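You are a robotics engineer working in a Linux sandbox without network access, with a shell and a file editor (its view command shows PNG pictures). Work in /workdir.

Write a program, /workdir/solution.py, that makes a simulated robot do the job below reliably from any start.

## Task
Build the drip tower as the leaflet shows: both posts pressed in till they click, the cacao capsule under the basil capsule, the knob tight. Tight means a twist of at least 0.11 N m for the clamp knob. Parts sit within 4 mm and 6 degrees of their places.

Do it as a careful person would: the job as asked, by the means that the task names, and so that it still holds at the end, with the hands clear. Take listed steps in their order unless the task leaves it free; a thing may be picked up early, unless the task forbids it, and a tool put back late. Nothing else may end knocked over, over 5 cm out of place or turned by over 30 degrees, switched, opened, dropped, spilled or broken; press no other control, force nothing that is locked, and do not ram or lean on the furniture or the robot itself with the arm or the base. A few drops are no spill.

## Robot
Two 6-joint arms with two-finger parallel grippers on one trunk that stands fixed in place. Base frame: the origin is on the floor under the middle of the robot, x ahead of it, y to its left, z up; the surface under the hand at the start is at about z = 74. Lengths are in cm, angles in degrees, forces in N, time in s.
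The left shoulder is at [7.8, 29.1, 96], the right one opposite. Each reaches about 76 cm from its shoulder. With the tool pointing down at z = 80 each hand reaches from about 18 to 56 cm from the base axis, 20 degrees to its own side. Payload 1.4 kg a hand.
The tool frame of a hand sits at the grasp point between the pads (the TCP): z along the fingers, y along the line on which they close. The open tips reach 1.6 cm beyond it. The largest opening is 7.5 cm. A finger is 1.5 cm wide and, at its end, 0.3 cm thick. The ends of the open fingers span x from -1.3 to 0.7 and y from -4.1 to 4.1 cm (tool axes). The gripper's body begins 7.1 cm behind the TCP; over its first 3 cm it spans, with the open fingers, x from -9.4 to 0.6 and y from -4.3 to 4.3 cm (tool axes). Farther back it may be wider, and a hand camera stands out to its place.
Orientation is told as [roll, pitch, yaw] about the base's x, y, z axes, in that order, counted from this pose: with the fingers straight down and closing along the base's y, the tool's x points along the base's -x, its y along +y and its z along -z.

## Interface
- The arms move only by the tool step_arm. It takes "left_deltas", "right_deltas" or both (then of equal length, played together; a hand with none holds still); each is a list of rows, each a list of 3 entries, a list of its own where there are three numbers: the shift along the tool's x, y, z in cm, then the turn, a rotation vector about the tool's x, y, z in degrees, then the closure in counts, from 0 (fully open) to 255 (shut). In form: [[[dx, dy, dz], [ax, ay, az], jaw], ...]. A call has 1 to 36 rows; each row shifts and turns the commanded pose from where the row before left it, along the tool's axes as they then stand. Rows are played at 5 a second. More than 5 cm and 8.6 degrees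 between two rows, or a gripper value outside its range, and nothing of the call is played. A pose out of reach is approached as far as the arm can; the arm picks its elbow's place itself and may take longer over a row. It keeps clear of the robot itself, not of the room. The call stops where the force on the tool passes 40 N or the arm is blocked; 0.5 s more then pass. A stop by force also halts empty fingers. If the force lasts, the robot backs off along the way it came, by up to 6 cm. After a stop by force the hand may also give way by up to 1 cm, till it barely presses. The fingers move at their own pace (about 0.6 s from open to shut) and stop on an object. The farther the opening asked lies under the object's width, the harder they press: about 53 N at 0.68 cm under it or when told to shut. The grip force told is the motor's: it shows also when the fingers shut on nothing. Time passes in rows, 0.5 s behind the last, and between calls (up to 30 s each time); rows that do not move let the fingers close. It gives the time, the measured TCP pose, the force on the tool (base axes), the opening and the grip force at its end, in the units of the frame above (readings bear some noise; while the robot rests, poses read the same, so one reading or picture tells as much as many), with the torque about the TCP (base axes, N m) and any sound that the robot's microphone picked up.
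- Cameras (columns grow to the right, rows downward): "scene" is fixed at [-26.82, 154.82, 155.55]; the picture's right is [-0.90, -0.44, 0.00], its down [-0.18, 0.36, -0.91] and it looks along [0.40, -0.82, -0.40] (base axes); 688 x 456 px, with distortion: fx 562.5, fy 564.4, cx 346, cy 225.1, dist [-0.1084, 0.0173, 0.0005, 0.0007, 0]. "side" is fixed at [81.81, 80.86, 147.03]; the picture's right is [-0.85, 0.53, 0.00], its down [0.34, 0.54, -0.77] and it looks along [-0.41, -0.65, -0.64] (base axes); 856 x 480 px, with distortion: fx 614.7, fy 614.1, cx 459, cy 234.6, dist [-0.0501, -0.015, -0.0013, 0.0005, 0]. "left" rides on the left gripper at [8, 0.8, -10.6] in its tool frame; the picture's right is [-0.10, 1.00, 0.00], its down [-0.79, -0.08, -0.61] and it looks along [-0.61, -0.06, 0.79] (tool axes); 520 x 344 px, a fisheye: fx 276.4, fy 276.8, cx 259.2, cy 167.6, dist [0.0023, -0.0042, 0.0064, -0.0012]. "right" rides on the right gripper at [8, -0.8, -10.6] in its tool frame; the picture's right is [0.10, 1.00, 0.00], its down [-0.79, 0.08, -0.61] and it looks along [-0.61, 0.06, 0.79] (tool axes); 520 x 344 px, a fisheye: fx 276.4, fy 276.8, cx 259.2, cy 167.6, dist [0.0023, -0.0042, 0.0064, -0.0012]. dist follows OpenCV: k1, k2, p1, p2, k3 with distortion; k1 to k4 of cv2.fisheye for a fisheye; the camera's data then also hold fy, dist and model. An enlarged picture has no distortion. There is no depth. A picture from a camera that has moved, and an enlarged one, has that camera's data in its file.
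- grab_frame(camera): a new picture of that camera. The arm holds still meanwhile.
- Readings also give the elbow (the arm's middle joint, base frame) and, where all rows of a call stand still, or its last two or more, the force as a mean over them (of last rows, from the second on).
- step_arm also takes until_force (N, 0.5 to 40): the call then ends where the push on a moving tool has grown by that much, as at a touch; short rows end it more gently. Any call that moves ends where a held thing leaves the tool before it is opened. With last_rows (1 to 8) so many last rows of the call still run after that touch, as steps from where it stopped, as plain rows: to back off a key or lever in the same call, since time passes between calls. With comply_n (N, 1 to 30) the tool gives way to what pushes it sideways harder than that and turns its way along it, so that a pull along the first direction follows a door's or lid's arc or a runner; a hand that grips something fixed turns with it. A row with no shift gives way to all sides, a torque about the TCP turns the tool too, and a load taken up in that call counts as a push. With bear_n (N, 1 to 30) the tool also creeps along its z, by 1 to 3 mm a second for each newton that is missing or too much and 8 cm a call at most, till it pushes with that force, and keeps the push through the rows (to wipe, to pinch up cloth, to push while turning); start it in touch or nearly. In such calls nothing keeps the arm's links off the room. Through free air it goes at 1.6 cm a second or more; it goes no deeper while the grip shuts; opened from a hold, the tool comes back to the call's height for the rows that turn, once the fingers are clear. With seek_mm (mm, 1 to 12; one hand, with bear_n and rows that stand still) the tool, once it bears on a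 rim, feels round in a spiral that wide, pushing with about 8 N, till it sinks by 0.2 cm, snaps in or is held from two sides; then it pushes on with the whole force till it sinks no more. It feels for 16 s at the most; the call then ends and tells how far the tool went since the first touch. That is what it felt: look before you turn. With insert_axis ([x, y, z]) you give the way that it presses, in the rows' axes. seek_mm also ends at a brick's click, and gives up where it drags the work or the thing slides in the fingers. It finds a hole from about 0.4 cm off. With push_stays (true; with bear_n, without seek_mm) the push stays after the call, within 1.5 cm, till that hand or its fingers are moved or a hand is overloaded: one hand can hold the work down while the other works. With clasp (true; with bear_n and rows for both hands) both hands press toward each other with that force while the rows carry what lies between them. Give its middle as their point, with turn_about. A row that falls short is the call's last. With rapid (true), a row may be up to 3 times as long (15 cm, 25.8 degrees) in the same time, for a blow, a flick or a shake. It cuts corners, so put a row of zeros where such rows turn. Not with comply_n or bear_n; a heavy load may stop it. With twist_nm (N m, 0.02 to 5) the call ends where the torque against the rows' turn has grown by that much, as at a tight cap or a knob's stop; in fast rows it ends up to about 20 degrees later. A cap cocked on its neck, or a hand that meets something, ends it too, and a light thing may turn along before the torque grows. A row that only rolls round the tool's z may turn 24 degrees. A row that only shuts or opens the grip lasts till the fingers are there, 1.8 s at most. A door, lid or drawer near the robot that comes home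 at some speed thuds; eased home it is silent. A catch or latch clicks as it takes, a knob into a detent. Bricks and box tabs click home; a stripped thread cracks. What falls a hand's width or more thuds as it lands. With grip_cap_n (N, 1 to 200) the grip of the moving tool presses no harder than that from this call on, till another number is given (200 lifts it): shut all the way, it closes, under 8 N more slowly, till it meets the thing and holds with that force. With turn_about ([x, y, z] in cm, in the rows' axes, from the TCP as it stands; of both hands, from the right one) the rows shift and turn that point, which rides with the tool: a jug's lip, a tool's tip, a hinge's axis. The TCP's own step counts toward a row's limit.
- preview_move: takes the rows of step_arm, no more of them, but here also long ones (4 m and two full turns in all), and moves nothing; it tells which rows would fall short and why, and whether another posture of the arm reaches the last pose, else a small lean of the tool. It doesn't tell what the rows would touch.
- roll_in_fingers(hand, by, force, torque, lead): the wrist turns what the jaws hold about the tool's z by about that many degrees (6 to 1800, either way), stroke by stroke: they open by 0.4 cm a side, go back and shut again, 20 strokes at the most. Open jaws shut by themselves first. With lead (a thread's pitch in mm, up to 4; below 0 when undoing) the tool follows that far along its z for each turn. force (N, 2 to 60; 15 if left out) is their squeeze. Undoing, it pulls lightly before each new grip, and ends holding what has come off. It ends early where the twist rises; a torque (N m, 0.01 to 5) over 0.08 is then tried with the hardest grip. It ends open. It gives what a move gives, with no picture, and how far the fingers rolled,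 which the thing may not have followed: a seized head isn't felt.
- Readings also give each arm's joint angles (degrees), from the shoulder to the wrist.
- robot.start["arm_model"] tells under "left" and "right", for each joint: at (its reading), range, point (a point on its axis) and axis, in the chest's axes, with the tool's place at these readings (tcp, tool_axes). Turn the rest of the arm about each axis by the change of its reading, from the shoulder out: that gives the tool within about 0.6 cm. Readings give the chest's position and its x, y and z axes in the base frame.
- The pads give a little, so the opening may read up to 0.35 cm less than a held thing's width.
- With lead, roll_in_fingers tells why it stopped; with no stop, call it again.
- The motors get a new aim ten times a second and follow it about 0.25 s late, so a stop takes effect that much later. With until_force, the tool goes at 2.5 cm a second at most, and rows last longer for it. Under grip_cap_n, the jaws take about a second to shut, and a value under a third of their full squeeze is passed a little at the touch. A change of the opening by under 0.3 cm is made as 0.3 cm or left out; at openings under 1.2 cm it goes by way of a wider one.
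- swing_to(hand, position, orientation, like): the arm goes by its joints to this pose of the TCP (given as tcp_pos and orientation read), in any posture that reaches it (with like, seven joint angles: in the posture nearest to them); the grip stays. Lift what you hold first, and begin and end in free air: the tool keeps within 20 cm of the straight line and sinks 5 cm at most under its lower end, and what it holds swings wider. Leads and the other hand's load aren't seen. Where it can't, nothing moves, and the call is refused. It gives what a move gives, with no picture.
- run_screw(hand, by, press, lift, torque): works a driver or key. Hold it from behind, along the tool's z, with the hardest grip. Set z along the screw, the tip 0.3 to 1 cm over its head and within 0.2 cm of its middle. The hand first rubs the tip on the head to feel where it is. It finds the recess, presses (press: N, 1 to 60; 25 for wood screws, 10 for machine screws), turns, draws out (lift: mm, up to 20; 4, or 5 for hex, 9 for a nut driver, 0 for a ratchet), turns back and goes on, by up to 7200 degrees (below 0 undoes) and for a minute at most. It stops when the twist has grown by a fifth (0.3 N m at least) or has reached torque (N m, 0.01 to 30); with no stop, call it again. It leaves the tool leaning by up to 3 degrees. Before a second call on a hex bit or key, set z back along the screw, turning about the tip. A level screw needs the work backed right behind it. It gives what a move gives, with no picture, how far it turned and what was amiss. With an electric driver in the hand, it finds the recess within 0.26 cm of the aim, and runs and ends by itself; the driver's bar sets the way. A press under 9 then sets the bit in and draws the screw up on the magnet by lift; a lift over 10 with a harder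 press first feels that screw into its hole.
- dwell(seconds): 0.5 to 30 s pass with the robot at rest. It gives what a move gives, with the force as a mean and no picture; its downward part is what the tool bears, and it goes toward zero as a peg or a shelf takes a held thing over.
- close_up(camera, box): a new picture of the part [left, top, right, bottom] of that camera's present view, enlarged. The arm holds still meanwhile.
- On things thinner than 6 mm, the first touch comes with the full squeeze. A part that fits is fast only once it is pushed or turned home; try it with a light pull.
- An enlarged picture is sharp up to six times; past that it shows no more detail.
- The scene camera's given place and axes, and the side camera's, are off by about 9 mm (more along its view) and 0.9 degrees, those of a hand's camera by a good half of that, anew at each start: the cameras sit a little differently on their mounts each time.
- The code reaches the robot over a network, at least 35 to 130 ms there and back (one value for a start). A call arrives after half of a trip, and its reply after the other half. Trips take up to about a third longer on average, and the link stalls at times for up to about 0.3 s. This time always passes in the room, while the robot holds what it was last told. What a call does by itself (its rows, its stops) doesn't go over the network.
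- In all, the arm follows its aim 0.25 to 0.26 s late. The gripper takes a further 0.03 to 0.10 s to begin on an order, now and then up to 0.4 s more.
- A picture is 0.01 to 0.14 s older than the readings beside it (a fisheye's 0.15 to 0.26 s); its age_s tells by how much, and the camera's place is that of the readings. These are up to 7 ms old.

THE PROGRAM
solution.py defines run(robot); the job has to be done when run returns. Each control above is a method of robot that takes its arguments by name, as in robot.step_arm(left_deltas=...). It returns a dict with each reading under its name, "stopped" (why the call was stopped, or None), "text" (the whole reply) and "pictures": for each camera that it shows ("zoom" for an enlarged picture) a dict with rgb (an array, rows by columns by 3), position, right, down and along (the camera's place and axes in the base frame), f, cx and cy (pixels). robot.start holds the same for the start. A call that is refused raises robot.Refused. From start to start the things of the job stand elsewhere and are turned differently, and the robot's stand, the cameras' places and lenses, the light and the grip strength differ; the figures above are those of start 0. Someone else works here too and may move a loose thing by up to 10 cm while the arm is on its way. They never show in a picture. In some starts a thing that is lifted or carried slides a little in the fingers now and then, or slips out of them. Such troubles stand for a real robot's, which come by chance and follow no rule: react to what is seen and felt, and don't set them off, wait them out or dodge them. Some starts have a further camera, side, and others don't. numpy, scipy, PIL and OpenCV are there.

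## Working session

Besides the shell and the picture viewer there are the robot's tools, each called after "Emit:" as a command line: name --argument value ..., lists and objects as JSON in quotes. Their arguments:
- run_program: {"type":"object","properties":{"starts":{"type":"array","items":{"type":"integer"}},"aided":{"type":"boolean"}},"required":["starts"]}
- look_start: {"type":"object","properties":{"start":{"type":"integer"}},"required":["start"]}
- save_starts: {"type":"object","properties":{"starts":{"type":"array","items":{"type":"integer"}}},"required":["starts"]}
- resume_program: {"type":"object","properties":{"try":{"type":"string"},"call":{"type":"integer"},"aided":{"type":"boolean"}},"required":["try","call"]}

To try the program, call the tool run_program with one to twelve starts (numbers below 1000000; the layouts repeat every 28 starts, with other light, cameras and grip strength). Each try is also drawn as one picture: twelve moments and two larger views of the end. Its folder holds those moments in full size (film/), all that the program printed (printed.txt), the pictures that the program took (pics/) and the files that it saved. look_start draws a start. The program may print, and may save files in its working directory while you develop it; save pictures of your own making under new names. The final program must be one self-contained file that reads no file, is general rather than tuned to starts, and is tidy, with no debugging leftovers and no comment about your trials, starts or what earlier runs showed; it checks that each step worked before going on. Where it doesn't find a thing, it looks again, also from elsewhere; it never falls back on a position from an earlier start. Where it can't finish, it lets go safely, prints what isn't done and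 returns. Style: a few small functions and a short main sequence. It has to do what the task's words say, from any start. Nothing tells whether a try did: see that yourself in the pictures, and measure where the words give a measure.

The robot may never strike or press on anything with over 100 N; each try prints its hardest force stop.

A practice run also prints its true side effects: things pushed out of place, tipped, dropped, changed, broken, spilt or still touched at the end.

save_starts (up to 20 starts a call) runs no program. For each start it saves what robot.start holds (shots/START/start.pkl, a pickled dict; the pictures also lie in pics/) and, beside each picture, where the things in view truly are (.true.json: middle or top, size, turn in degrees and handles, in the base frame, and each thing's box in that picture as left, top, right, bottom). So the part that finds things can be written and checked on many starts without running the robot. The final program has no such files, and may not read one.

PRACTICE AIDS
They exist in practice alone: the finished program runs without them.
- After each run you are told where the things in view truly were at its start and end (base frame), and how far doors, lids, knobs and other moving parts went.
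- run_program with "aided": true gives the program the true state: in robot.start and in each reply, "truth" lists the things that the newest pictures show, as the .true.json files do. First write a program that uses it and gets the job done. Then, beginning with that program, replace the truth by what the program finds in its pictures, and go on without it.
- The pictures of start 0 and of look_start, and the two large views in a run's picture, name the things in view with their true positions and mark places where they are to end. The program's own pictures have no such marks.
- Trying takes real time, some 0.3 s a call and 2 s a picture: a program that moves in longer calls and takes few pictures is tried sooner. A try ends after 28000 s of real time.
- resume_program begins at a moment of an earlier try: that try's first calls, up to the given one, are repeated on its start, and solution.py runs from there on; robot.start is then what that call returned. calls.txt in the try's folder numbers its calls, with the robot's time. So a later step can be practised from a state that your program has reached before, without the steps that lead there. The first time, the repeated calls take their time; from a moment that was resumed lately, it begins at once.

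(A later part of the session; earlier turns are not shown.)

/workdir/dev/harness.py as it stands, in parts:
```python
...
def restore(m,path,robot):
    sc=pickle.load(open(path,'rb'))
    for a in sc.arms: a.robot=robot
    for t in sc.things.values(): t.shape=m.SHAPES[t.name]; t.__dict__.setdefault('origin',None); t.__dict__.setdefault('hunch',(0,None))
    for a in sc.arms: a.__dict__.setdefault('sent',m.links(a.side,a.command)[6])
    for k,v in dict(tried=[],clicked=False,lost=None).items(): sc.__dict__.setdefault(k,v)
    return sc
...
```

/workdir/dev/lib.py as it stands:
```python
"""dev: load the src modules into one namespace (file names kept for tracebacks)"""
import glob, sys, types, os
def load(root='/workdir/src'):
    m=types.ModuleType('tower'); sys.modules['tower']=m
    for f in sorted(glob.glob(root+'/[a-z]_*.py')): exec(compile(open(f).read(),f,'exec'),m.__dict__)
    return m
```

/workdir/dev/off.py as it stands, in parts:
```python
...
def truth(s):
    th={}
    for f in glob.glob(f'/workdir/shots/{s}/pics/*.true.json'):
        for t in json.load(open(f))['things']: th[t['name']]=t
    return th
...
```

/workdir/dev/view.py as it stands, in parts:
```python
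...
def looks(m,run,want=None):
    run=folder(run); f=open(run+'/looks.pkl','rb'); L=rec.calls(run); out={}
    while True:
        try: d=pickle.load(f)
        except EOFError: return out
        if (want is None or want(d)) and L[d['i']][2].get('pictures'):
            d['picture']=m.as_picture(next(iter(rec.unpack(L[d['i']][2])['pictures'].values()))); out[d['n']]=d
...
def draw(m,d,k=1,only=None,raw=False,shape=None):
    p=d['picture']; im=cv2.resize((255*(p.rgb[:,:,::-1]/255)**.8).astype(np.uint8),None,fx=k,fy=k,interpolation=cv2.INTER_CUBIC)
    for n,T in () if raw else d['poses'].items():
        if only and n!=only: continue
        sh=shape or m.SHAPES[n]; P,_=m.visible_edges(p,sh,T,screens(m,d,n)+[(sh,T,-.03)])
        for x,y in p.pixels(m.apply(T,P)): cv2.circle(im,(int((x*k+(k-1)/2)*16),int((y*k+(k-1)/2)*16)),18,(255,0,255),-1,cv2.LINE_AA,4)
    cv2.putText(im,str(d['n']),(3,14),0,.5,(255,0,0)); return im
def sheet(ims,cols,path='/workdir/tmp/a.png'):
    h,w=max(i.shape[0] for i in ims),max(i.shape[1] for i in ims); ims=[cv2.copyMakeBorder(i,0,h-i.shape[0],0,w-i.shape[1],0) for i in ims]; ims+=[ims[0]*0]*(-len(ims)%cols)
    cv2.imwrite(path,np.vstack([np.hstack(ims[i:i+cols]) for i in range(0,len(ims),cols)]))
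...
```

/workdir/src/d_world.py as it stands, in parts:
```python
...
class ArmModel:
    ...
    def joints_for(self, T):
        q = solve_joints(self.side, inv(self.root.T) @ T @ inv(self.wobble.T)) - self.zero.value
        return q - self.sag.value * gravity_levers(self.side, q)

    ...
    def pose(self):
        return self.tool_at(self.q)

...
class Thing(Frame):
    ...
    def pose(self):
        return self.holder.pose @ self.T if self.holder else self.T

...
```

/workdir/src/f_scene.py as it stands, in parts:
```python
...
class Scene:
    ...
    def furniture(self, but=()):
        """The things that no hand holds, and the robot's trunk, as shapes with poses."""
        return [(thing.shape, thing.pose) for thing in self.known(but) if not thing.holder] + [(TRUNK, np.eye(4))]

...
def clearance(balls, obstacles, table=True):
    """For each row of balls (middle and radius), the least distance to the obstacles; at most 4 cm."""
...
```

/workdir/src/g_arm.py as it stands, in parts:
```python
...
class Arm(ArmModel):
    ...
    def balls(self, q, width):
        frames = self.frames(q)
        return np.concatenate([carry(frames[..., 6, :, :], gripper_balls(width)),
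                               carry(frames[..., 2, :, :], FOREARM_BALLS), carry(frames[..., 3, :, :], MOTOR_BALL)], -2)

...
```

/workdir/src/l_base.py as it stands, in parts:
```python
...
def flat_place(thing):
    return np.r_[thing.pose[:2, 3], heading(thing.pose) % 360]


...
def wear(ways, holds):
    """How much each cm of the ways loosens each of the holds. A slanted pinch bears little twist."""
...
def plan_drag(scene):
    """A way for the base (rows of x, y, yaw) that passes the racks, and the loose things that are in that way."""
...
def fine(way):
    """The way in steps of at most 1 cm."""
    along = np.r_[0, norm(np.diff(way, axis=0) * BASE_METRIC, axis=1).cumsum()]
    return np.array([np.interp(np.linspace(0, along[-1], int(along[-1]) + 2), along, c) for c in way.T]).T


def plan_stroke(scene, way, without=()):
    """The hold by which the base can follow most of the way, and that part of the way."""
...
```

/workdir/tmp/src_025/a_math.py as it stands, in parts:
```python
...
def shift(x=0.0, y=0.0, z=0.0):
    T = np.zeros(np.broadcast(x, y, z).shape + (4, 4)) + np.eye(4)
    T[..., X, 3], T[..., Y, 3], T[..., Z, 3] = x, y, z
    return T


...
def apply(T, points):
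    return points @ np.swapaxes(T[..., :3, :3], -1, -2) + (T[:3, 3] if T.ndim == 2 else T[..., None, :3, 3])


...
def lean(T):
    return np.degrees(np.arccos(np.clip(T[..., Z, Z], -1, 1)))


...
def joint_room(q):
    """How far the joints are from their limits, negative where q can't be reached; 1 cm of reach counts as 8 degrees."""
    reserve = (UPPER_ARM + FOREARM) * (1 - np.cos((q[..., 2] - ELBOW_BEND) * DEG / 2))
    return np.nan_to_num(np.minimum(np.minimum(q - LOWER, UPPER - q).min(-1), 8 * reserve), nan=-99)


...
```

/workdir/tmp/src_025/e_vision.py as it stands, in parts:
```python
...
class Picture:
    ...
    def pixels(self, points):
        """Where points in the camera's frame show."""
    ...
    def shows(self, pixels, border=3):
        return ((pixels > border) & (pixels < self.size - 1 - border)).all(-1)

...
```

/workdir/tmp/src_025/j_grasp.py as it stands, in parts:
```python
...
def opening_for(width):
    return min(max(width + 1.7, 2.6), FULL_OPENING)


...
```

View /workdir/tmp/a.png

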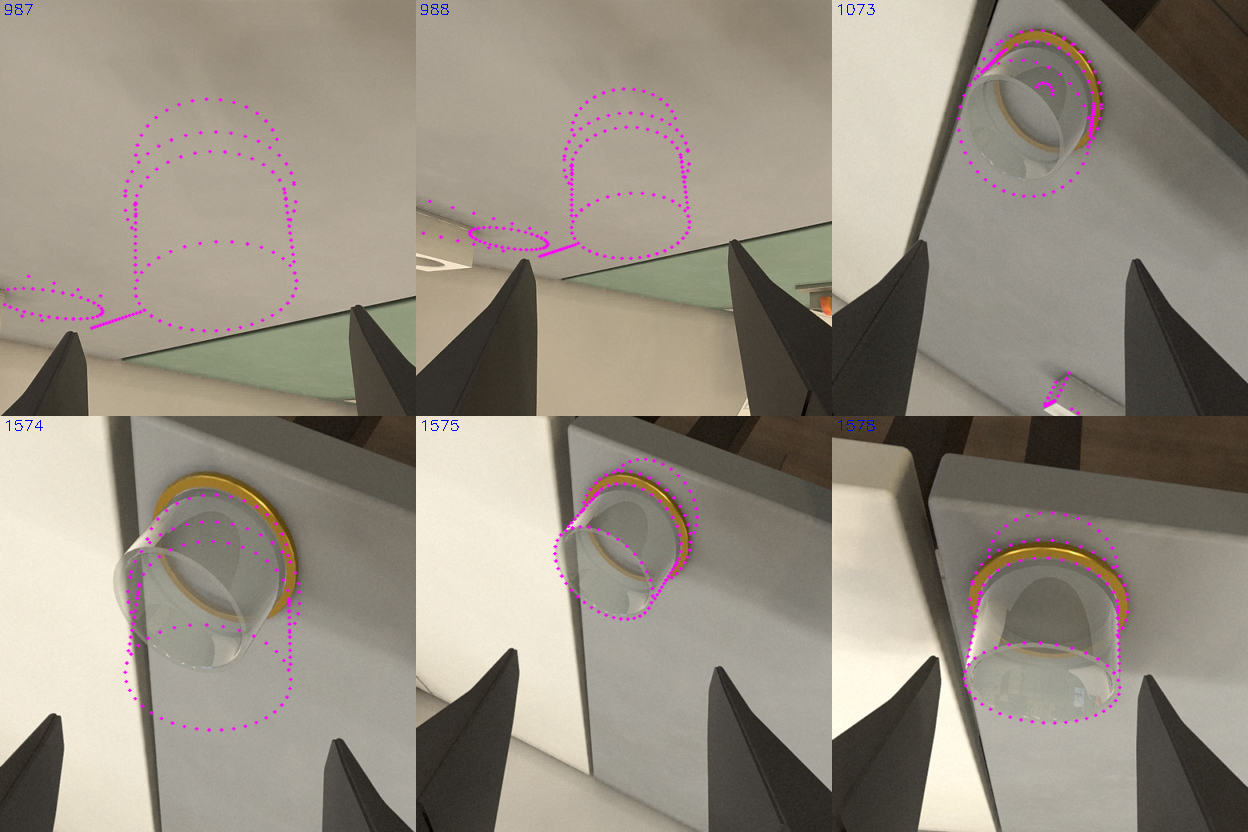

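View /workdir/runs/028_start42/film.png

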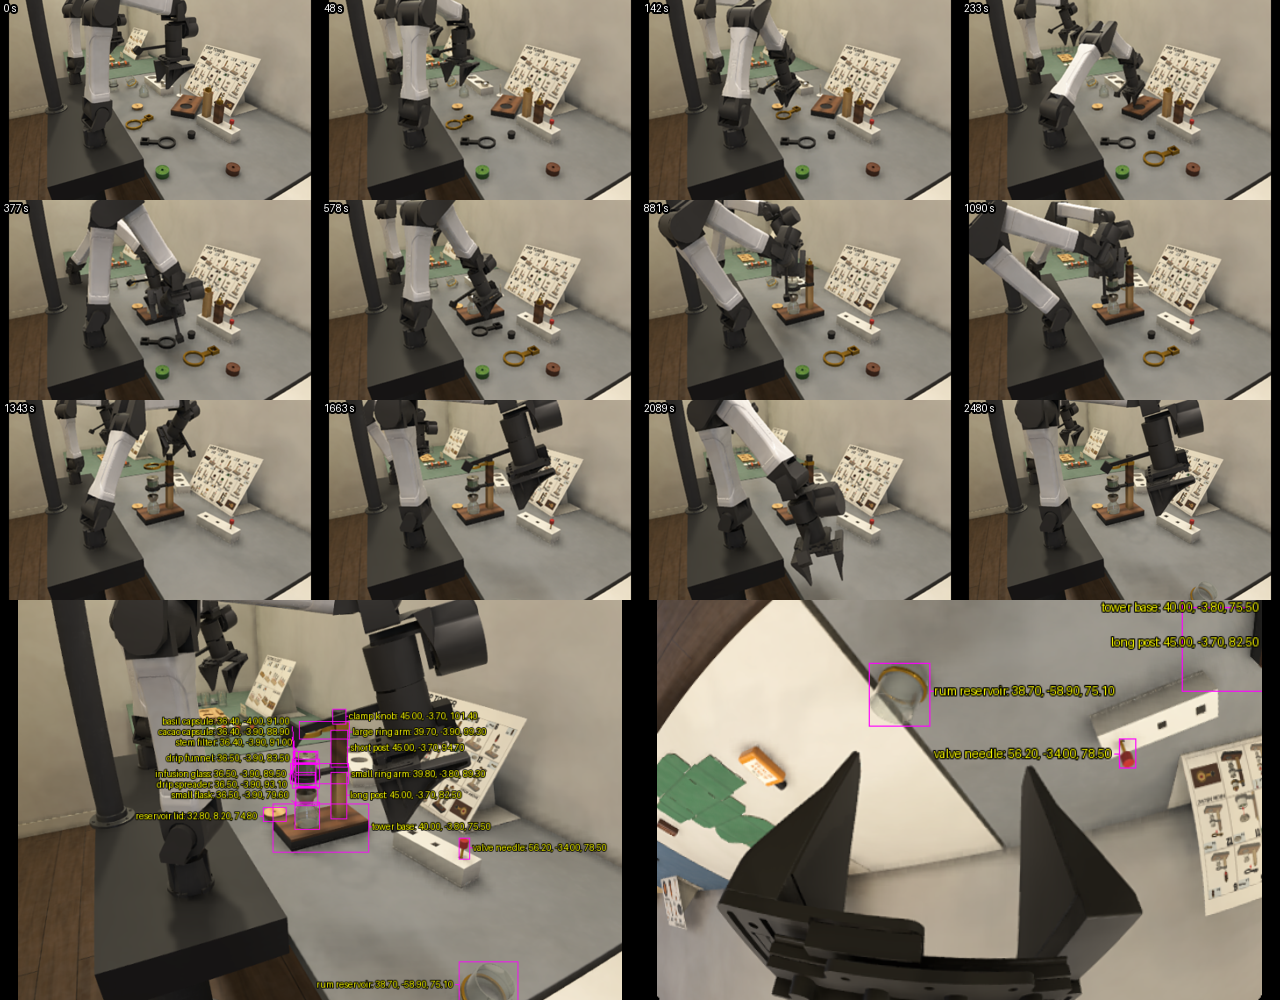

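```bash
cd /workdir/dev; export OMP_NUM_THREADS=1 OPENBLAS_NUM_THREADS=1; cat > t39.py <<'E'
"""t39.py RUN name a b: all looks in which the thing's expected place is in the picture"""
from off import *
import view
run,name=sys.argv[1:3]; a,b=map(int,sys.argv[3:5]); ims=[]
for n,d in view.looks(m,run,lambda d:a<=d['n']<=b and name in d['poses']).items():
    p=d['picture']; px=p.pixels(apply(d['poses'][name],SHAPES[name].skin))
    if p.shows(px).mean()>.3 and d['poses'][name][2,3]>0: ims.append(view.draw(m,d,.6)); print(n,end=' ')
view.sheet(ims[:20],5)
E
python t39.py 028_start42 'rum reservoir' 0 986
```

```text
100 101 133 203 210 214 218 228 248 254 259 264 275 346 481 484 491 497 504 509 515 530 696 699 
```

View /workdir/tmp/a.png

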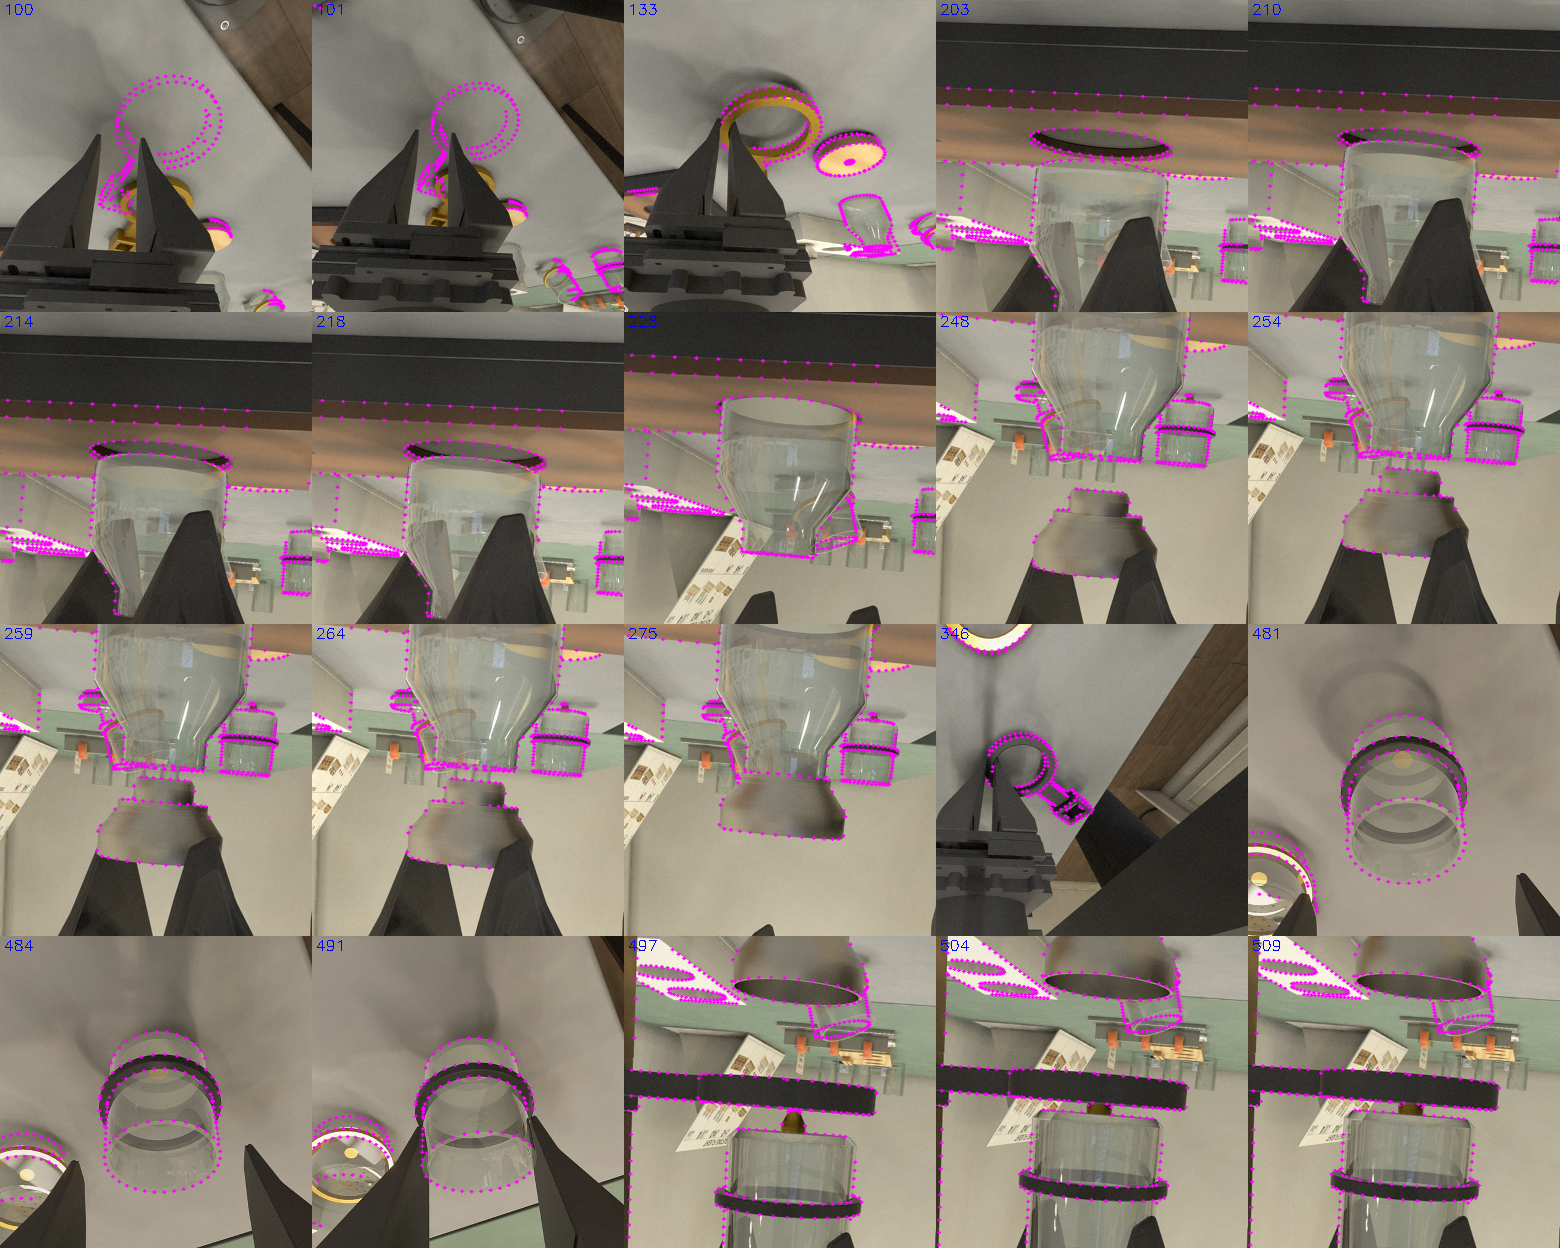

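```bash
cd /workdir/dev; export OMP_NUM_THREADS=1 OPENBLAS_NUM_THREADS=1; W=170 ./lg 028_start42 690 712; C=3 K=1 python view.py 028_start42 696 699 705; python - <<'E'
from off import *
for s in (5,13,14):
    t=truth(s)[RESERVOIR]; print(s,t['centre'],t['tilt'],t['foot_top_z'],t['yaw'])
for s in range(20):
    tr=truth(s); print(s,[(k,t['tilt']) for k,t in tr.items() if t['tilt']>3])
E
```

```text
 690 look left filt:.00/9 caps:.91/41 funn:.87/18 glas:.90/102 caps:.50/19 arm:.88/72
 691 look right filt:.72/13 caps:.76/62 base:.94/44 flas:.94/24 funn:.95/25 glas:.76/96 caps:.68/25 post:.89/20 post:1.02/10 arm:.89/91
 691 seated basil capsule True [.09 .07 -.01] lean .5 yaw .2 z 89.98 
 692 advance basil capsule
 692 advance drip spreader
 692 take drip spreader left tilt15 cost4.9
 696 look left spre:.76/34 rese:.36/29
 699 look left spre:.80/33 rese:.41/45
 705 look left spre:.91/72 rese:.20/12
 705 held w 5.21 f 16.5 [-.16 -.02 .23 -.07 .03 .14]
 705 insert left drip spreader
 708 line_up left drip spreader
 710 look left glas:.89/82 spre:.93/72 caps:.51/29 caps:.66/49 post:1.01/24 post:1.01/15 arm:.89/97
 711 look right glas:.85/61 spre:.85/37 filt:.99/11 caps:.32/17 caps:.88/43 post:.97/45 arm:.98/27
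5 [39.1, 49.5, 77.4] 27 [72.4, 82.4] -23.0
13 [49.8, 30.0, 77.3] 96 [72.3, 82.3] -88.0
14 [40.0, 39.1, 77.4] 27 [72.1, 82.7] -43.0
0 []
1 []
2 []
3 []
4 []
5 [('rum reservoir', 27)]
6 []
7 []
8 []
9 []
10 []
11 []
12 []
13 [('rum reservoir', 96)]
14 [('rum reservoir', 27)]
15 []
16 []
17 []
18 []
19 []
```

View /workdir/tmp/a.png

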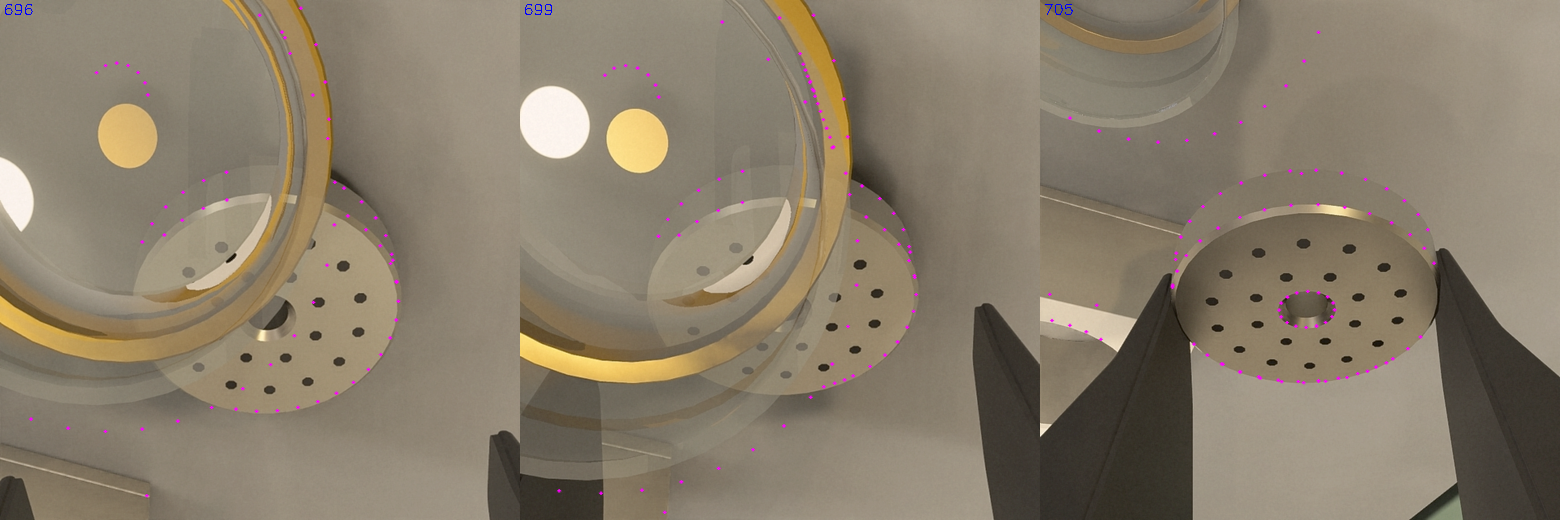

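```bash
cd /workdir/runs; grep -l "set_aside rum\|set_aside infusion" */log.txt; grep -A14 "set_aside rum\|set_aside infusion" 02[0-8]*/log.txt | grep -v " push " | cut -c1-200 | head -70; cat ../dev/x_photo.py; ls -d 014*
```

```text
028_start91/log.txt
028_start91/log.txt: 247   set_aside infusion glass
028_start91/log.txt- 247    !! Trouble the infusion glass cannot be taken from where it is
028_start91/log.txt- 247  clear_hands
028_start91/log.txt- 249  advance small flask
028_start91/log.txt: 249   set_aside infusion glass
028_start91/log.txt- 249    !! Trouble the infusion glass cannot be taken from where it is
028_start91/log.txt- 249  clear_hands
028_start91/log.txt- 251  advance small flask
028_start91/log.txt: 251   set_aside infusion glass
028_start91/log.txt- 251    !! Trouble the infusion glass cannot be taken from where it is
028_start91/log.txt- 251  clear_hands
028_start91/log.txt- 253  advance small flask
028_start91/log.txt: 253   set_aside infusion glass
028_start91/log.txt- 253    !! Trouble the infusion glass cannot be taken from where it is
028_start91/log.txt- 253  clear_hands
028_start91/log.txt- 255  advance small flask
028_start91/log.txt: 255   set_aside infusion glass
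028_start91/log.txt- 255    !! Trouble the infusion glass cannot be taken from where it is
028_start91/log.txt- 255  clear_hands
028_start91/log.txt- 257  advance small flask
028_start91/log.txt: 257   set_aside infusion glass
028_start91/log.txt- 257    !! Trouble the infusion glass cannot be taken from where it is
028_start91/log.txt- 257  clear_hands
028_start91/log.txt- 259  advance small flask
028_start91/log.txt: 259   set_aside infusion glass
028_start91/log.txt- 259    !! Trouble the infusion glass cannot be taken from where it is
028_start91/log.txt- 259  clear_hands
028_start91/log.txt- 261  advance small flask
028_start91/log.txt: 261   set_aside infusion glass
028_start91/log.txt- 261    !! Trouble the infusion glass cannot be taken from where it is
028_start91/log.txt- 261  clear_hands
028_start91/log.txt- 263  advance small flask
028_start91/log.txt: 263   set_aside infusion glass
028_start91/log.txt- 263    !! Trouble the infusion glass cannot be taken from where it is
028_start91/log.txt- 263  clear_hands
028_start91/log.txt- 266  Traceback (most recent call last):
028_start91/log.txt-  File "/workdir/dev/harness.py", line 99, in run
028_start91/log.txt-    else: job(m,sc)
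028_start91/log.txt-          ~~~^^^^^^
028_start91/log.txt-  File "/workdir/dev/harness.py", line 91, in job
028_start91/log.txt-    m.build(sc)
028_start91/log.txt-    ~~~~~~~^^^^
028_start91/log.txt-  File "/workdir/runs/028_start91/src/z_main.py", line 68, in build
028_start91/log.txt-    persist(scene, step)
028_start91/log.txt-    ~~~~~~~^^^^^^^^^^^^^
028_start91/log.txt-  File "/workdir/runs/028_start91/src/z_main.py", line 63, in persist
028_start91/log.txt-    raise Trouble(f'the {step.name} could not be built in')
import pickle
shots={}
for name in [FLASK,FUNNEL,GLASS,FILTER,CACAO,SPREADER,LID,KNOB,RESERVOIR,NEEDLE,SHORT_POST,LONG_POST,SMALL_ARM,LARGE_ARM]:
  try:
    thing=sc[name]; P0=thing.pose; ways=ways_to_take(sc,thing,GRIPS[name][1],sc.furniture([thing]))
    if not ways: m.say('NO WAY',name); continue
    best=None
    for g in ways[:12]:
        for x in (40,36,44):
          for y in (4,10,16):
            P=shift(x,y*g.arm.side,92)@turn(Z,180)
            pl=plan_transfer(sc,thing,[g],P,2)
            if pl and (best is None or pl.cost<best[0].cost): best=pl,P
    g,P=best; arm=g.arm; rise=rise_from(sc,thing); m.take(thing,g); T0=arm.pose
    P=P@best_turn(arm,thing,P,2); arm.travel(P@inv(thing.T)); o=arm.other; o.opening=7.5; out=shots[name]=[]
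    for k in range(3):
        T=P@shift(z=-.5)@inv(thing.T)@shift(0,0,0); b=arm.bias; arm.drop_to(T); m.say('drop miss mm',10*(T-arm.pose)[:3,3],between(T,arm.pose)[3:]*57)
    for k in range(2):
        T=shift(z=-.8)@T; arm.slide(T,.4); m.say('down miss mm',10*(T-arm.pose)[:3,3])
    def shoot(a):
        v=zoom(a,thing.middle,thing.shape.bounds[1]+.6); thing.shake(SLIP/6); f=sc.watch(a,v.picture,[thing]); m.say('shot',a.name,f[thing].score)
        out.append(dict(rgb=v.picture.rgb,f=v.picture.focal,c=v.picture.centre,T=inv(a.camera)@thing.pose,screens=[(s,T,g) for s,T,g in sc.screens(a,list(sc.things.values()))],own=a is arm))
    shoot(arm)
    for tilt in (5,30,52,78):
        p=thing.middle; az,d=(a.ravel() for a in np.meshgrid(np.arange(-150,151,10),(9,12,15))); tools=shift(*p)@pointing(az,tilt)@shift(z=-d); q=o.joints_for(tools)
        ok=np.flatnonzero(joint_room(q)>5); ok=ok[o.room(q[ok],sc.obstacles(o))>2.5] if len(ok) else ok
        if not len(ok): m.say('no view',tilt); continue
        scr=[(s,T,-.05) for s,T in sc.arm_shapes(arm)]; pts=apply(thing.pose,thing.shape.skin)
        c=[hidden(pts,(tools[i]@o.mount.T)[:3,3],scr).mean()*5+d[i]/10 for i in ok]
        try: o.travel(tools[ok[np.argmin(c)]]); shoot(o)
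        except Trouble as e: m.say('no view',e)
    pickle.dump(shots,open('photos.pkl','wb')); o.park()
    arm.travel(shift(z=rise+.5)@P0@inv(thing.T)); sight(arm,thing,SLIP/4); T=shift(z=rise)@P0@inv(thing.T); arm.drop_to(T); arm.drop_to(T)
    for h in np.linspace(rise,0,int(rise/1.2)+2)[1:]:
        T=shift(z=h)@P0@inv(thing.T); arm.slide(T,.4); m.say('back miss mm',10*(T-arm.pose)[:3,3])
        if (arm.pose-T)[2,3]>.6: break
    m.let_go(arm,g.width)
  except Trouble as e:
    m.say('TROUBLE',name,e)
    if any(a.held for a in sc.arms): break
014_start1
```

```bash
cd /workdir/dev; W=200 ./lg 028_start91 90 270 | grep -v "look\|lowered\|let_go" | head -90
```

```text
 94 missing [] leaning []
 94 advance small flask
 94 set_aside basil capsule
 94 take basil capsule right tilt10 cost1.1
 106 held w 4.29 f 14.6 [.22 .13 .14 .45 -.64 .23]
 106 put_down right
 115 push [.12 . .26 -.16 .17 .07] F [1.0, -.5, 6.0] w 4.29 z 76.33 foot [34.08 -19.99 73.95] lean .2
 121 advance small flask
 121 set_aside small ring arm
 121 take small ring arm left tilt5 cost4.4
 135 held w .82 f 34.8 [-.25 -.09 .05 -.11 .36 -.81]
 135 put_down left
 144 push [-.08 -.09 .21 .04 -.03 .17] F [.1, -.3, 3.6] w .82 z 75.81 foot [48.08 43.04 74.06] lean .1
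 150 advance small flask
 150 set_aside stem filter
 150 take stem filter left tilt20 cost1.0
 163 held w .51 f 23.2 [-.1 .11 .05 .25 .58 .11]
 163 put_down left
 171 push [.19 -.02 .24 .12 .12 -.06] F [.3, .1, 4.5] w .51 z 81.47 foot [46.12 19. 74.12] lean .2
 177 advance small flask
 177 drag tower base left tilt50 cost6.6
 182 push [-.05 -.03 .23 .08 -.9 -.27] F [-8.4, 1.7, 3.1] w 5.38 z 77.78 
 185 push [-.02 .64 .08 1.53 .39 1.27] F [4.5, -4.2, -.6] w 4.25 z 77.83 foot [71.62 5.73 74.03] lean .4
 186 push [-.03 .83 .07 .31 .37 1.18] F [8.4, -6.0, .6] w 4.25 z 77.83 foot [71.51 5.79 74.13] lean .8
 187 push [-.12 .92 .07 .83 .18 1.65] F [-7.6, -.5, 2.5] w 4.25 z 77.76 foot [71.47 5.78 74.06] lean .7
 188 push [-.04 .68 .04 .72 .32 1.03] F [-4.3, -2.1, 2.7] w 4.25 z 77.79 foot [71.44 6.04 74.04] lean .5
 189 push [-.03 .47 .01 .88 .34 .24] F [-3.2, -1.0, 2.0] w 4.25 z 77.78 foot [71.38 6.55 73.93] lean .5
 190 push [.03 .18 .05 .95 -.11 -.38] F [-5.3, .4, 2.8] w 4.25 z 77.85 foot [71.24 7.38 73.92] lean .9
 191 push [.01 .43 .03 1. -.09 .12] F [-2.5, -.9, 1.3] w 4.25 z 77.82 foot [71.12 7.92 73.95] lean .6
 192 push [.01 -. .04 1.44 -.36 -.56] F [-8.7, 1.2, 4.5] w 4.25 z 77.83 foot [71. 8.96 73.84] lean 1.4
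 198 base [71.03 8.59] -94 wanted [70.89 9.11 263.87] 
 199 advance small flask
 199 drag tower base left tilt45 cost6.0
 204 push [-.08 .06 .15 -.38 -.59 .26] F [-10.6, 2.5, 2.7] w 5.38 z 77.77 
 207 push [-.02 .6 -.04 1.18 -.18 1.25] F [-5.9, -.9, 2.0] w 4.25 z 77.77 foot [70.96 9.16 73.96] lean .2
 208 push [.04 .72 -.07 .4 -.07 .76] F [-3.5, -2.7, 2.0] w 4.25 z 77.79 foot [70.88 9.34 74.01] lean .3
 209 push [-.05 .86 -.06 .46 .07 1.31] F [-10.0, -.5, 2.3] w 4.25 z 77.74 foot [70.79 9.39 74.01] lean .6
 210 push [.02 .51 -.03 .68 .19 .52] F [-2.3, -2.0, 2.7] w 4.25 z 77.81 foot [70.76 9.84 73.98] lean .2
 211 push [-.01 .49 -.03 .61 .09 .48] F [-2.3, -1.8, 1.8] w 4.25 z 77.78 foot [70.66 10.31 73.96] lean .1
 212 push [.08 .19 .08 1.02 .02 -.08] F [9.0, -3.7, 1.6] w 4.25 z 77.92 foot [70.59 11.13 74.] lean .8
 218 base [70.5 10.61] -98 wanted [70.5 11.41 260.69] 
 219 advance small flask
 219 set_aside stem filter
 219 take stem filter right tilt40 cost2.5
 233 held w .51 f 22.2 [.01 .01 .23 .26 .18 -.21]
 233 put_down right
 241 push [.4 .05 -.02 -.05 .9 -.3] F [-.2, 1.1, 5.2] w .51 z 81.31 foot [40.35 -44.25 74.14] lean .9
 247 advance small flask
 247 set_aside infusion glass
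 247 !! Trouble the infusion glass cannot be taken from where it is
 247 clear_hands
 249 advance small flask
 249 set_aside infusion glass
 249 !! Trouble the infusion glass cannot be taken from where it is
 249 clear_hands
 251 advance small flask
 251 set_aside infusion glass
 251 !! Trouble the infusion glass cannot be taken from where it is
 251 clear_hands
 253 advance small flask
 253 set_aside infusion glass
 253 !! Trouble the infusion glass cannot be taken from where it is
 253 clear_hands
 255 advance small flask
 255 set_aside infusion glass
 255 !! Trouble the infusion glass cannot be taken from where it is
 255 clear_hands
 257 advance small flask
 257 set_aside infusion glass
 257 !! Trouble the infusion glass cannot be taken from where it is
 257 clear_hands
 259 advance small flask
 259 set_aside infusion glass
 259 !! Trouble the infusion glass cannot be taken from where it is
 259 clear_hands
 261 advance small flask
 261 set_aside infusion glass
 261 !! Trouble the infusion glass cannot be taken from where it is
 261 clear_hands
 263 advance small flask
 263 set_aside infusion glass
 263 !! Trouble the infusion glass cannot be taken from where it is
 263 clear_hands
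 266 Traceback (most recent call last):
```

```bash
cd /workdir/dev; export OMP_NUM_THREADS=1 OPENBLAS_NUM_THREADS=1; cat lay2.py; python lay2.py 7 11 10 19; ls ../runs/028_start91/ck_* ../runs/028_start39/ck_* | xargs -n1 basename | tr '\n' ' '; W=200 ./lg 026_start63 130 330 | grep "drag\| base \[\|set_aside\|!!"
```

```text
"""top view of layouts with the present shapes"""
from dry import *
def top(sc,k=6,title=''):
    im=np.full((int(80*k),int(135*k),3),235,np.uint8); px=lambda X:np.c_[(72-X[:,1])*k,(92-X[:,0])*k].astype(np.int32)
    for x in range(20,91,10): cv2.line(im,*map(tuple,px(np.array([[x,72],[x,-63]])).tolist()),(215,215,215)); cv2.putText(im,str(x),tuple(px(np.array([[x,72]]))[0].tolist()),0,.35,(0,0,0))
    for y in range(-60,71,10): cv2.line(im,*map(tuple,px(np.array([[10,y],[92,y]])).tolist()),(215,215,215)); cv2.putText(im,str(y),tuple(px(np.array([[13,y]]))[0].tolist()),0,.35,(0,0,0))
    for y in(30,-30):
        for r in(48,67): cv2.circle(im,tuple(px(np.array([[6,y]]))[0].tolist()),int(r*k),(200,170,120))
    for t in sc.known():
        for s in t.shape.solids: cv2.polylines(im,[cv2.convexHull(px(apply(t.pose,s.vertices)))],True,(90,90,90))
        cv2.putText(im,t.name.split()[0 if t.name in(CACAO,BASIL,LONG_POST,SHORT_POST,SMALL_ARM,LARGE_ARM) else -1][:4],tuple((px(t.middle[None])[0]-[12,0]).tolist()),0,.35,(0,0,200))
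    cv2.circle(im,tuple(px(apply(sc[BASE].pose,np.array([[3.5,0,0]])))[0].tolist()),3*k,(0,90,200))
    cv2.putText(im,title,(40,20),0,.7,(0,0,255),2); return im
if __name__=='__main__': sheet([top(setup(int(n)),5,n) for n in sys.argv[1:]],2)
ck_103_116.0.pkl ck_120_138.4.pkl ck_148_184.6.pkl ck_175_225.1.pkl ck_207_353.7.pkl ck_223_373.0.pkl ck_260_554.2.pkl ck_289_650.3.pkl ck_326_701.7.pkl ck_372_765.6.pkl ck_418_831.7.pkl ck_441_878.3.pkl ck_460_904.6.pkl ck_477_926.3.pkl ck_529_1001.3.pkl ck_574_1060.9.pkl ck_596_1101.5.pkl ck_655_1190.7.pkl ck_712_1271.2.pkl ck_731_1302.3.pkl ck_747_1322.5.pkl ck_790_1377.1.pkl ck_849_1457.2.pkl ck_868_1488.3.pkl ck_884_1507.5.pkl ck_928_1564.9.pkl ck_930_1580.1.pkl ck_932_1594.9.pkl ck_934_1610.1.pkl ck_936_1625.2.pkl ck_938_1640.4.pkl ck_940_1655.7.pkl ck_942_1670.5.pkl ck_944_1685.8.pkl ck_94_72.1.pkl ck_121_140.6.pkl ck_150_191.5.pkl ck_177_227.4.pkl ck_199_302.4.pkl ck_219_357.6.pkl ck_247_408.9.pkl ck_249_414.8.pkl ck_251_420.6.pkl ck_253_426.4.pkl ck_255_432.3.pkl ck_257_438.0.pkl ck_259_443.8.pkl ck_261_449.5.pkl ck_263_455.2.pkl ck_94_77.7.pkl  143 set_aside small ring arm
 172 set_aside stem filter
 200 drag tower base left tilt50 cost6.6
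 222 !! Stopped stopped in row 18 (left hand): the held thing left the tool; the commanded pose is now the measured one
 229 base [69.93 5.78] -94 wanted [38.71 -4.75 182.15] 
 230 drag tower base left tilt45 cost6.0
 243 base [69.93 5.75] -94 wanted [58.95 6.03 222.44] 
 244 drag tower base left tilt45 cost6.0
 262 !! Stopped stopped in row 17 (left hand): the held thing left the tool; the commanded pose is now the measured one
 269 base [66.09 5.9] -105 wanted [38.71 -4.75 182.15] 
 270 drag tower base left tilt40 cost5.4
 317 base [40.97 -3.55] -176 wanted [39.72 -4.29 180.39] 
```

View /workdir/tmp/a.png

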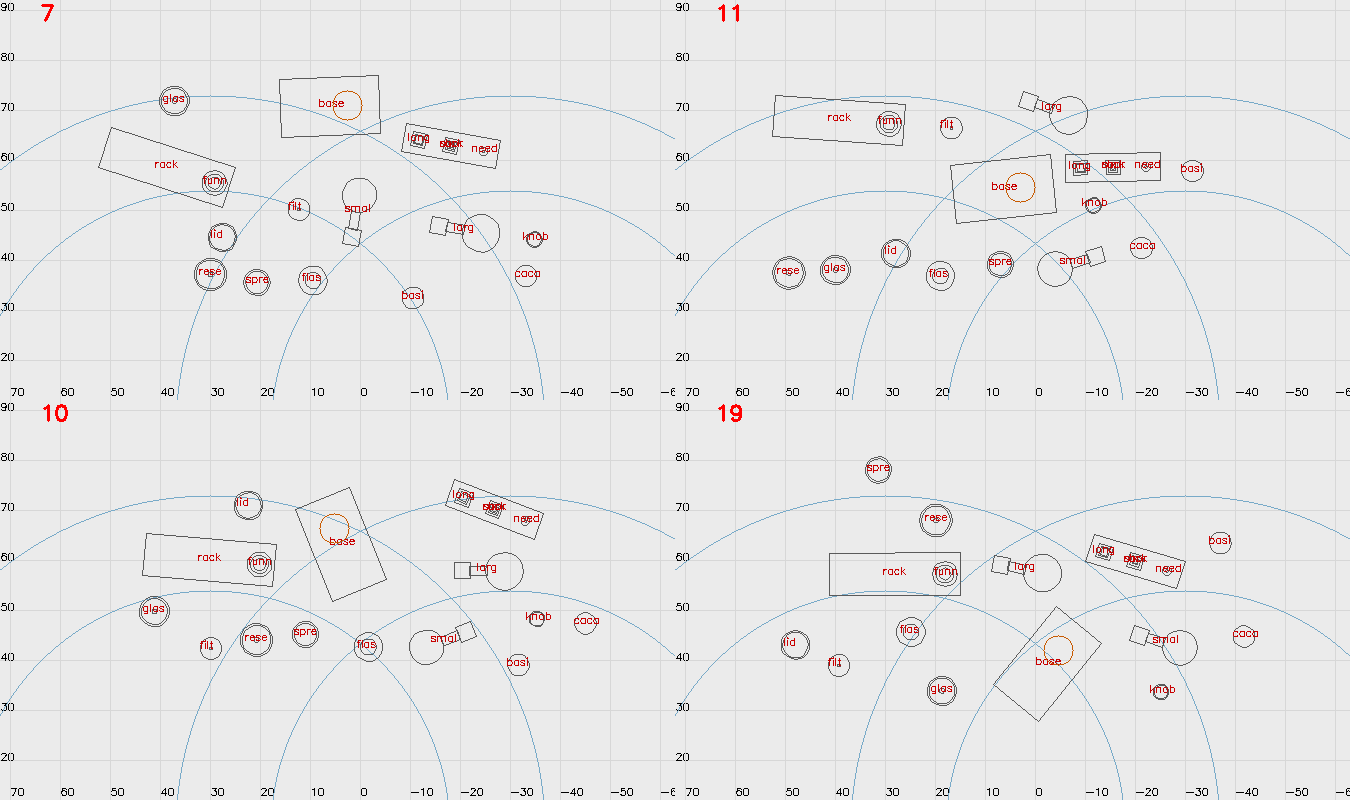

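```bash
cd /workdir/dev; export OMP_NUM_THREADS=1 OPENBLAS_NUM_THREADS=1; cat > t40.py <<'E'
from off import *
import harness as H
for ck in ('177_227.4','199_302.4','219_357.6','247_408.9'):
    sc=H.restore(m,f'/workdir/runs/028_start91/ck_{ck}.pkl',None); base=sc[BASE]
    way,bl=plan_drag(sc); print(ck,flat_place(base),'blockers',[b.name for b in bl]); print(way[::3].round(1).tolist())
    w=fine(way); W=wear(w,BASE_HOLDS).cumsum(0).T
    for arm in sc.arms:
        for h,worn in zip(BASE_HOLDS,W):
            T=base.pose@h.T; q=arm.joints_for(np.array([T@shift(z=-5),shift(z=1.2)@T,T])); r=joint_room(q)
            if r.min()>0:
                print('  ',arm.name,h.width,f'tilt {180-lean(h.T):.0f}',h.T[:2,3].round(1),'room',r.round(0),'clear',clearance(arm.balls(q,opening_for(h.width)),sc.furniture([base])).round(1),'n',np.sum(worn<14))
    p=plan_stroke(sc,way); print('plan',p and (p[0].arm.name,p[0].width,len(p[1])))
E
python t40.py; W=200 ./lg 028_start39 920 935
```

```text
177_227.4 [ 71.63   5.39 271.4 ] blockers []
[[71.6, 5.4, 271.4], [71.1, 7.9, 266.2], [70.6, 10.5, 261.1], [70.1, 13.1, 255.9], [63.2, 9.7, 237.6], [53.0, 3.5, 212.7], [42.9, -2.7, 187.8]]
   left 4.28 tilt 45 [-7.9 -0.5] room [30.  5.  5.] clear [4.  3.6 2.4] n 5
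   left 4.28 tilt 50 [-7.9 -0.5] room [46. 19. 19.] clear [4.  3.6 2.4] n 5
plan ('left', 4.28, 5)
199_302.4 [ 71.03   8.59 265.63] blockers []
[[71.0, 8.6, 265.6], [70.6, 11.1, 261.2], [70.1, 13.7, 256.7], [69.6, 16.2, 252.2], [62.8, 12.2, 234.9], [52.8, 4.9, 211.2], [42.9, -2.4, 187.5]]
   left 4.28 tilt 45 [-7.9 -0.5] room [40. 14. 14.] clear [4.  3.7 2.5] n 4
   left 4.28 tilt 50 [-7.9 -0.5] room [57. 28. 28.] clear [4.  3.7 2.5] n 4
plan ('left', 4.28, 4)
219_357.6 [ 70.5   10.61 261.55] blockers []
[[70.5, 10.6, 261.6], [70.5, 7.8, 240.5], [70.5, 5.1, 219.4], [70.5, 2.3, 198.4], [63.6, 0.3, 188.4], [53.1, -1.3, 184.0], [42.7, -2.9, 179.5]]
   left 4.28 tilt 40 [-7.9 -0.5] room [25.  1.  2.] clear [4. 2. 2.] n 1
   left 4.28 tilt 45 [-7.9 -0.5] room [43. 17. 17.] clear [3.1 2.  2. ] n 1
   left 4.28 tilt 50 [-7.9 -0.5] room [59. 31. 31.] clear [2.7 2.1 2.1] n 1
plan []
247_408.9 [ 70.51  10.6  261.55] blockers []
[[70.5, 10.6, 261.6], [70.5, 7.8, 240.5], [70.5, 5.1, 219.4], [70.5, 2.3, 198.4], [63.6, 0.3, 188.4], [53.1, -1.3, 184.0], [42.7, -2.9, 179.5]]
   left 4.28 tilt 40 [-7.9 -0.5] room [25.  1.  2.] clear [4. 2. 2.] n 1
   left 4.28 tilt 45 [-7.9 -0.5] room [43. 17. 17.] clear [3.1 2.  2. ] n 1
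   left 4.28 tilt 50 [-7.9 -0.5] room [59. 31. 31.] clear [2.7 2.1 2.1] n 1
plan []
 921 push [.06 .05 .25 -.2 .16 -.14] F [-1.6, 2.1, -.3] w 5.06 z 94.72 foot [35.3 -4.31 92.33] lean .8
 921 lowered to -.04 [-.07 -.01] 
 921 let_go left 5.15
 926 look left glas:.96/49 spre:.96/71 funn:.93/16 caps:.64/22 caps:.64/29 post:1.00/22 arm:.89/91
 927 look right glas:.90/51 spre:.68/58 caps:.28/18 caps:.73/25 post:1.01/35 arm:.93/87
 927 seated drip spreader True [-.02 .06 -.02] lean .3 yaw 119.7 z 92.36 
 928 advance drip spreader
 928 advance large ring arm
 928 set_aside large ring arm
 928 pull_nearer large ring arm
 928 !! Trouble the large ring arm is out of reach
 928 clear_hands
 930 advance large ring arm
 930 set_aside large ring arm
 930 pull_nearer large ring arm
 930 !! Trouble the large ring arm is out of reach
 930 clear_hands
 932 advance large ring arm
 932 set_aside large ring arm
 932 pull_nearer large ring arm
 932 !! Trouble the large ring arm is out of reach
 932 clear_hands
 934 advance large ring arm
 934 set_aside large ring arm
 934 pull_nearer large ring arm
 934 !! Trouble the large ring arm is out of reach
 934 clear_hands
```

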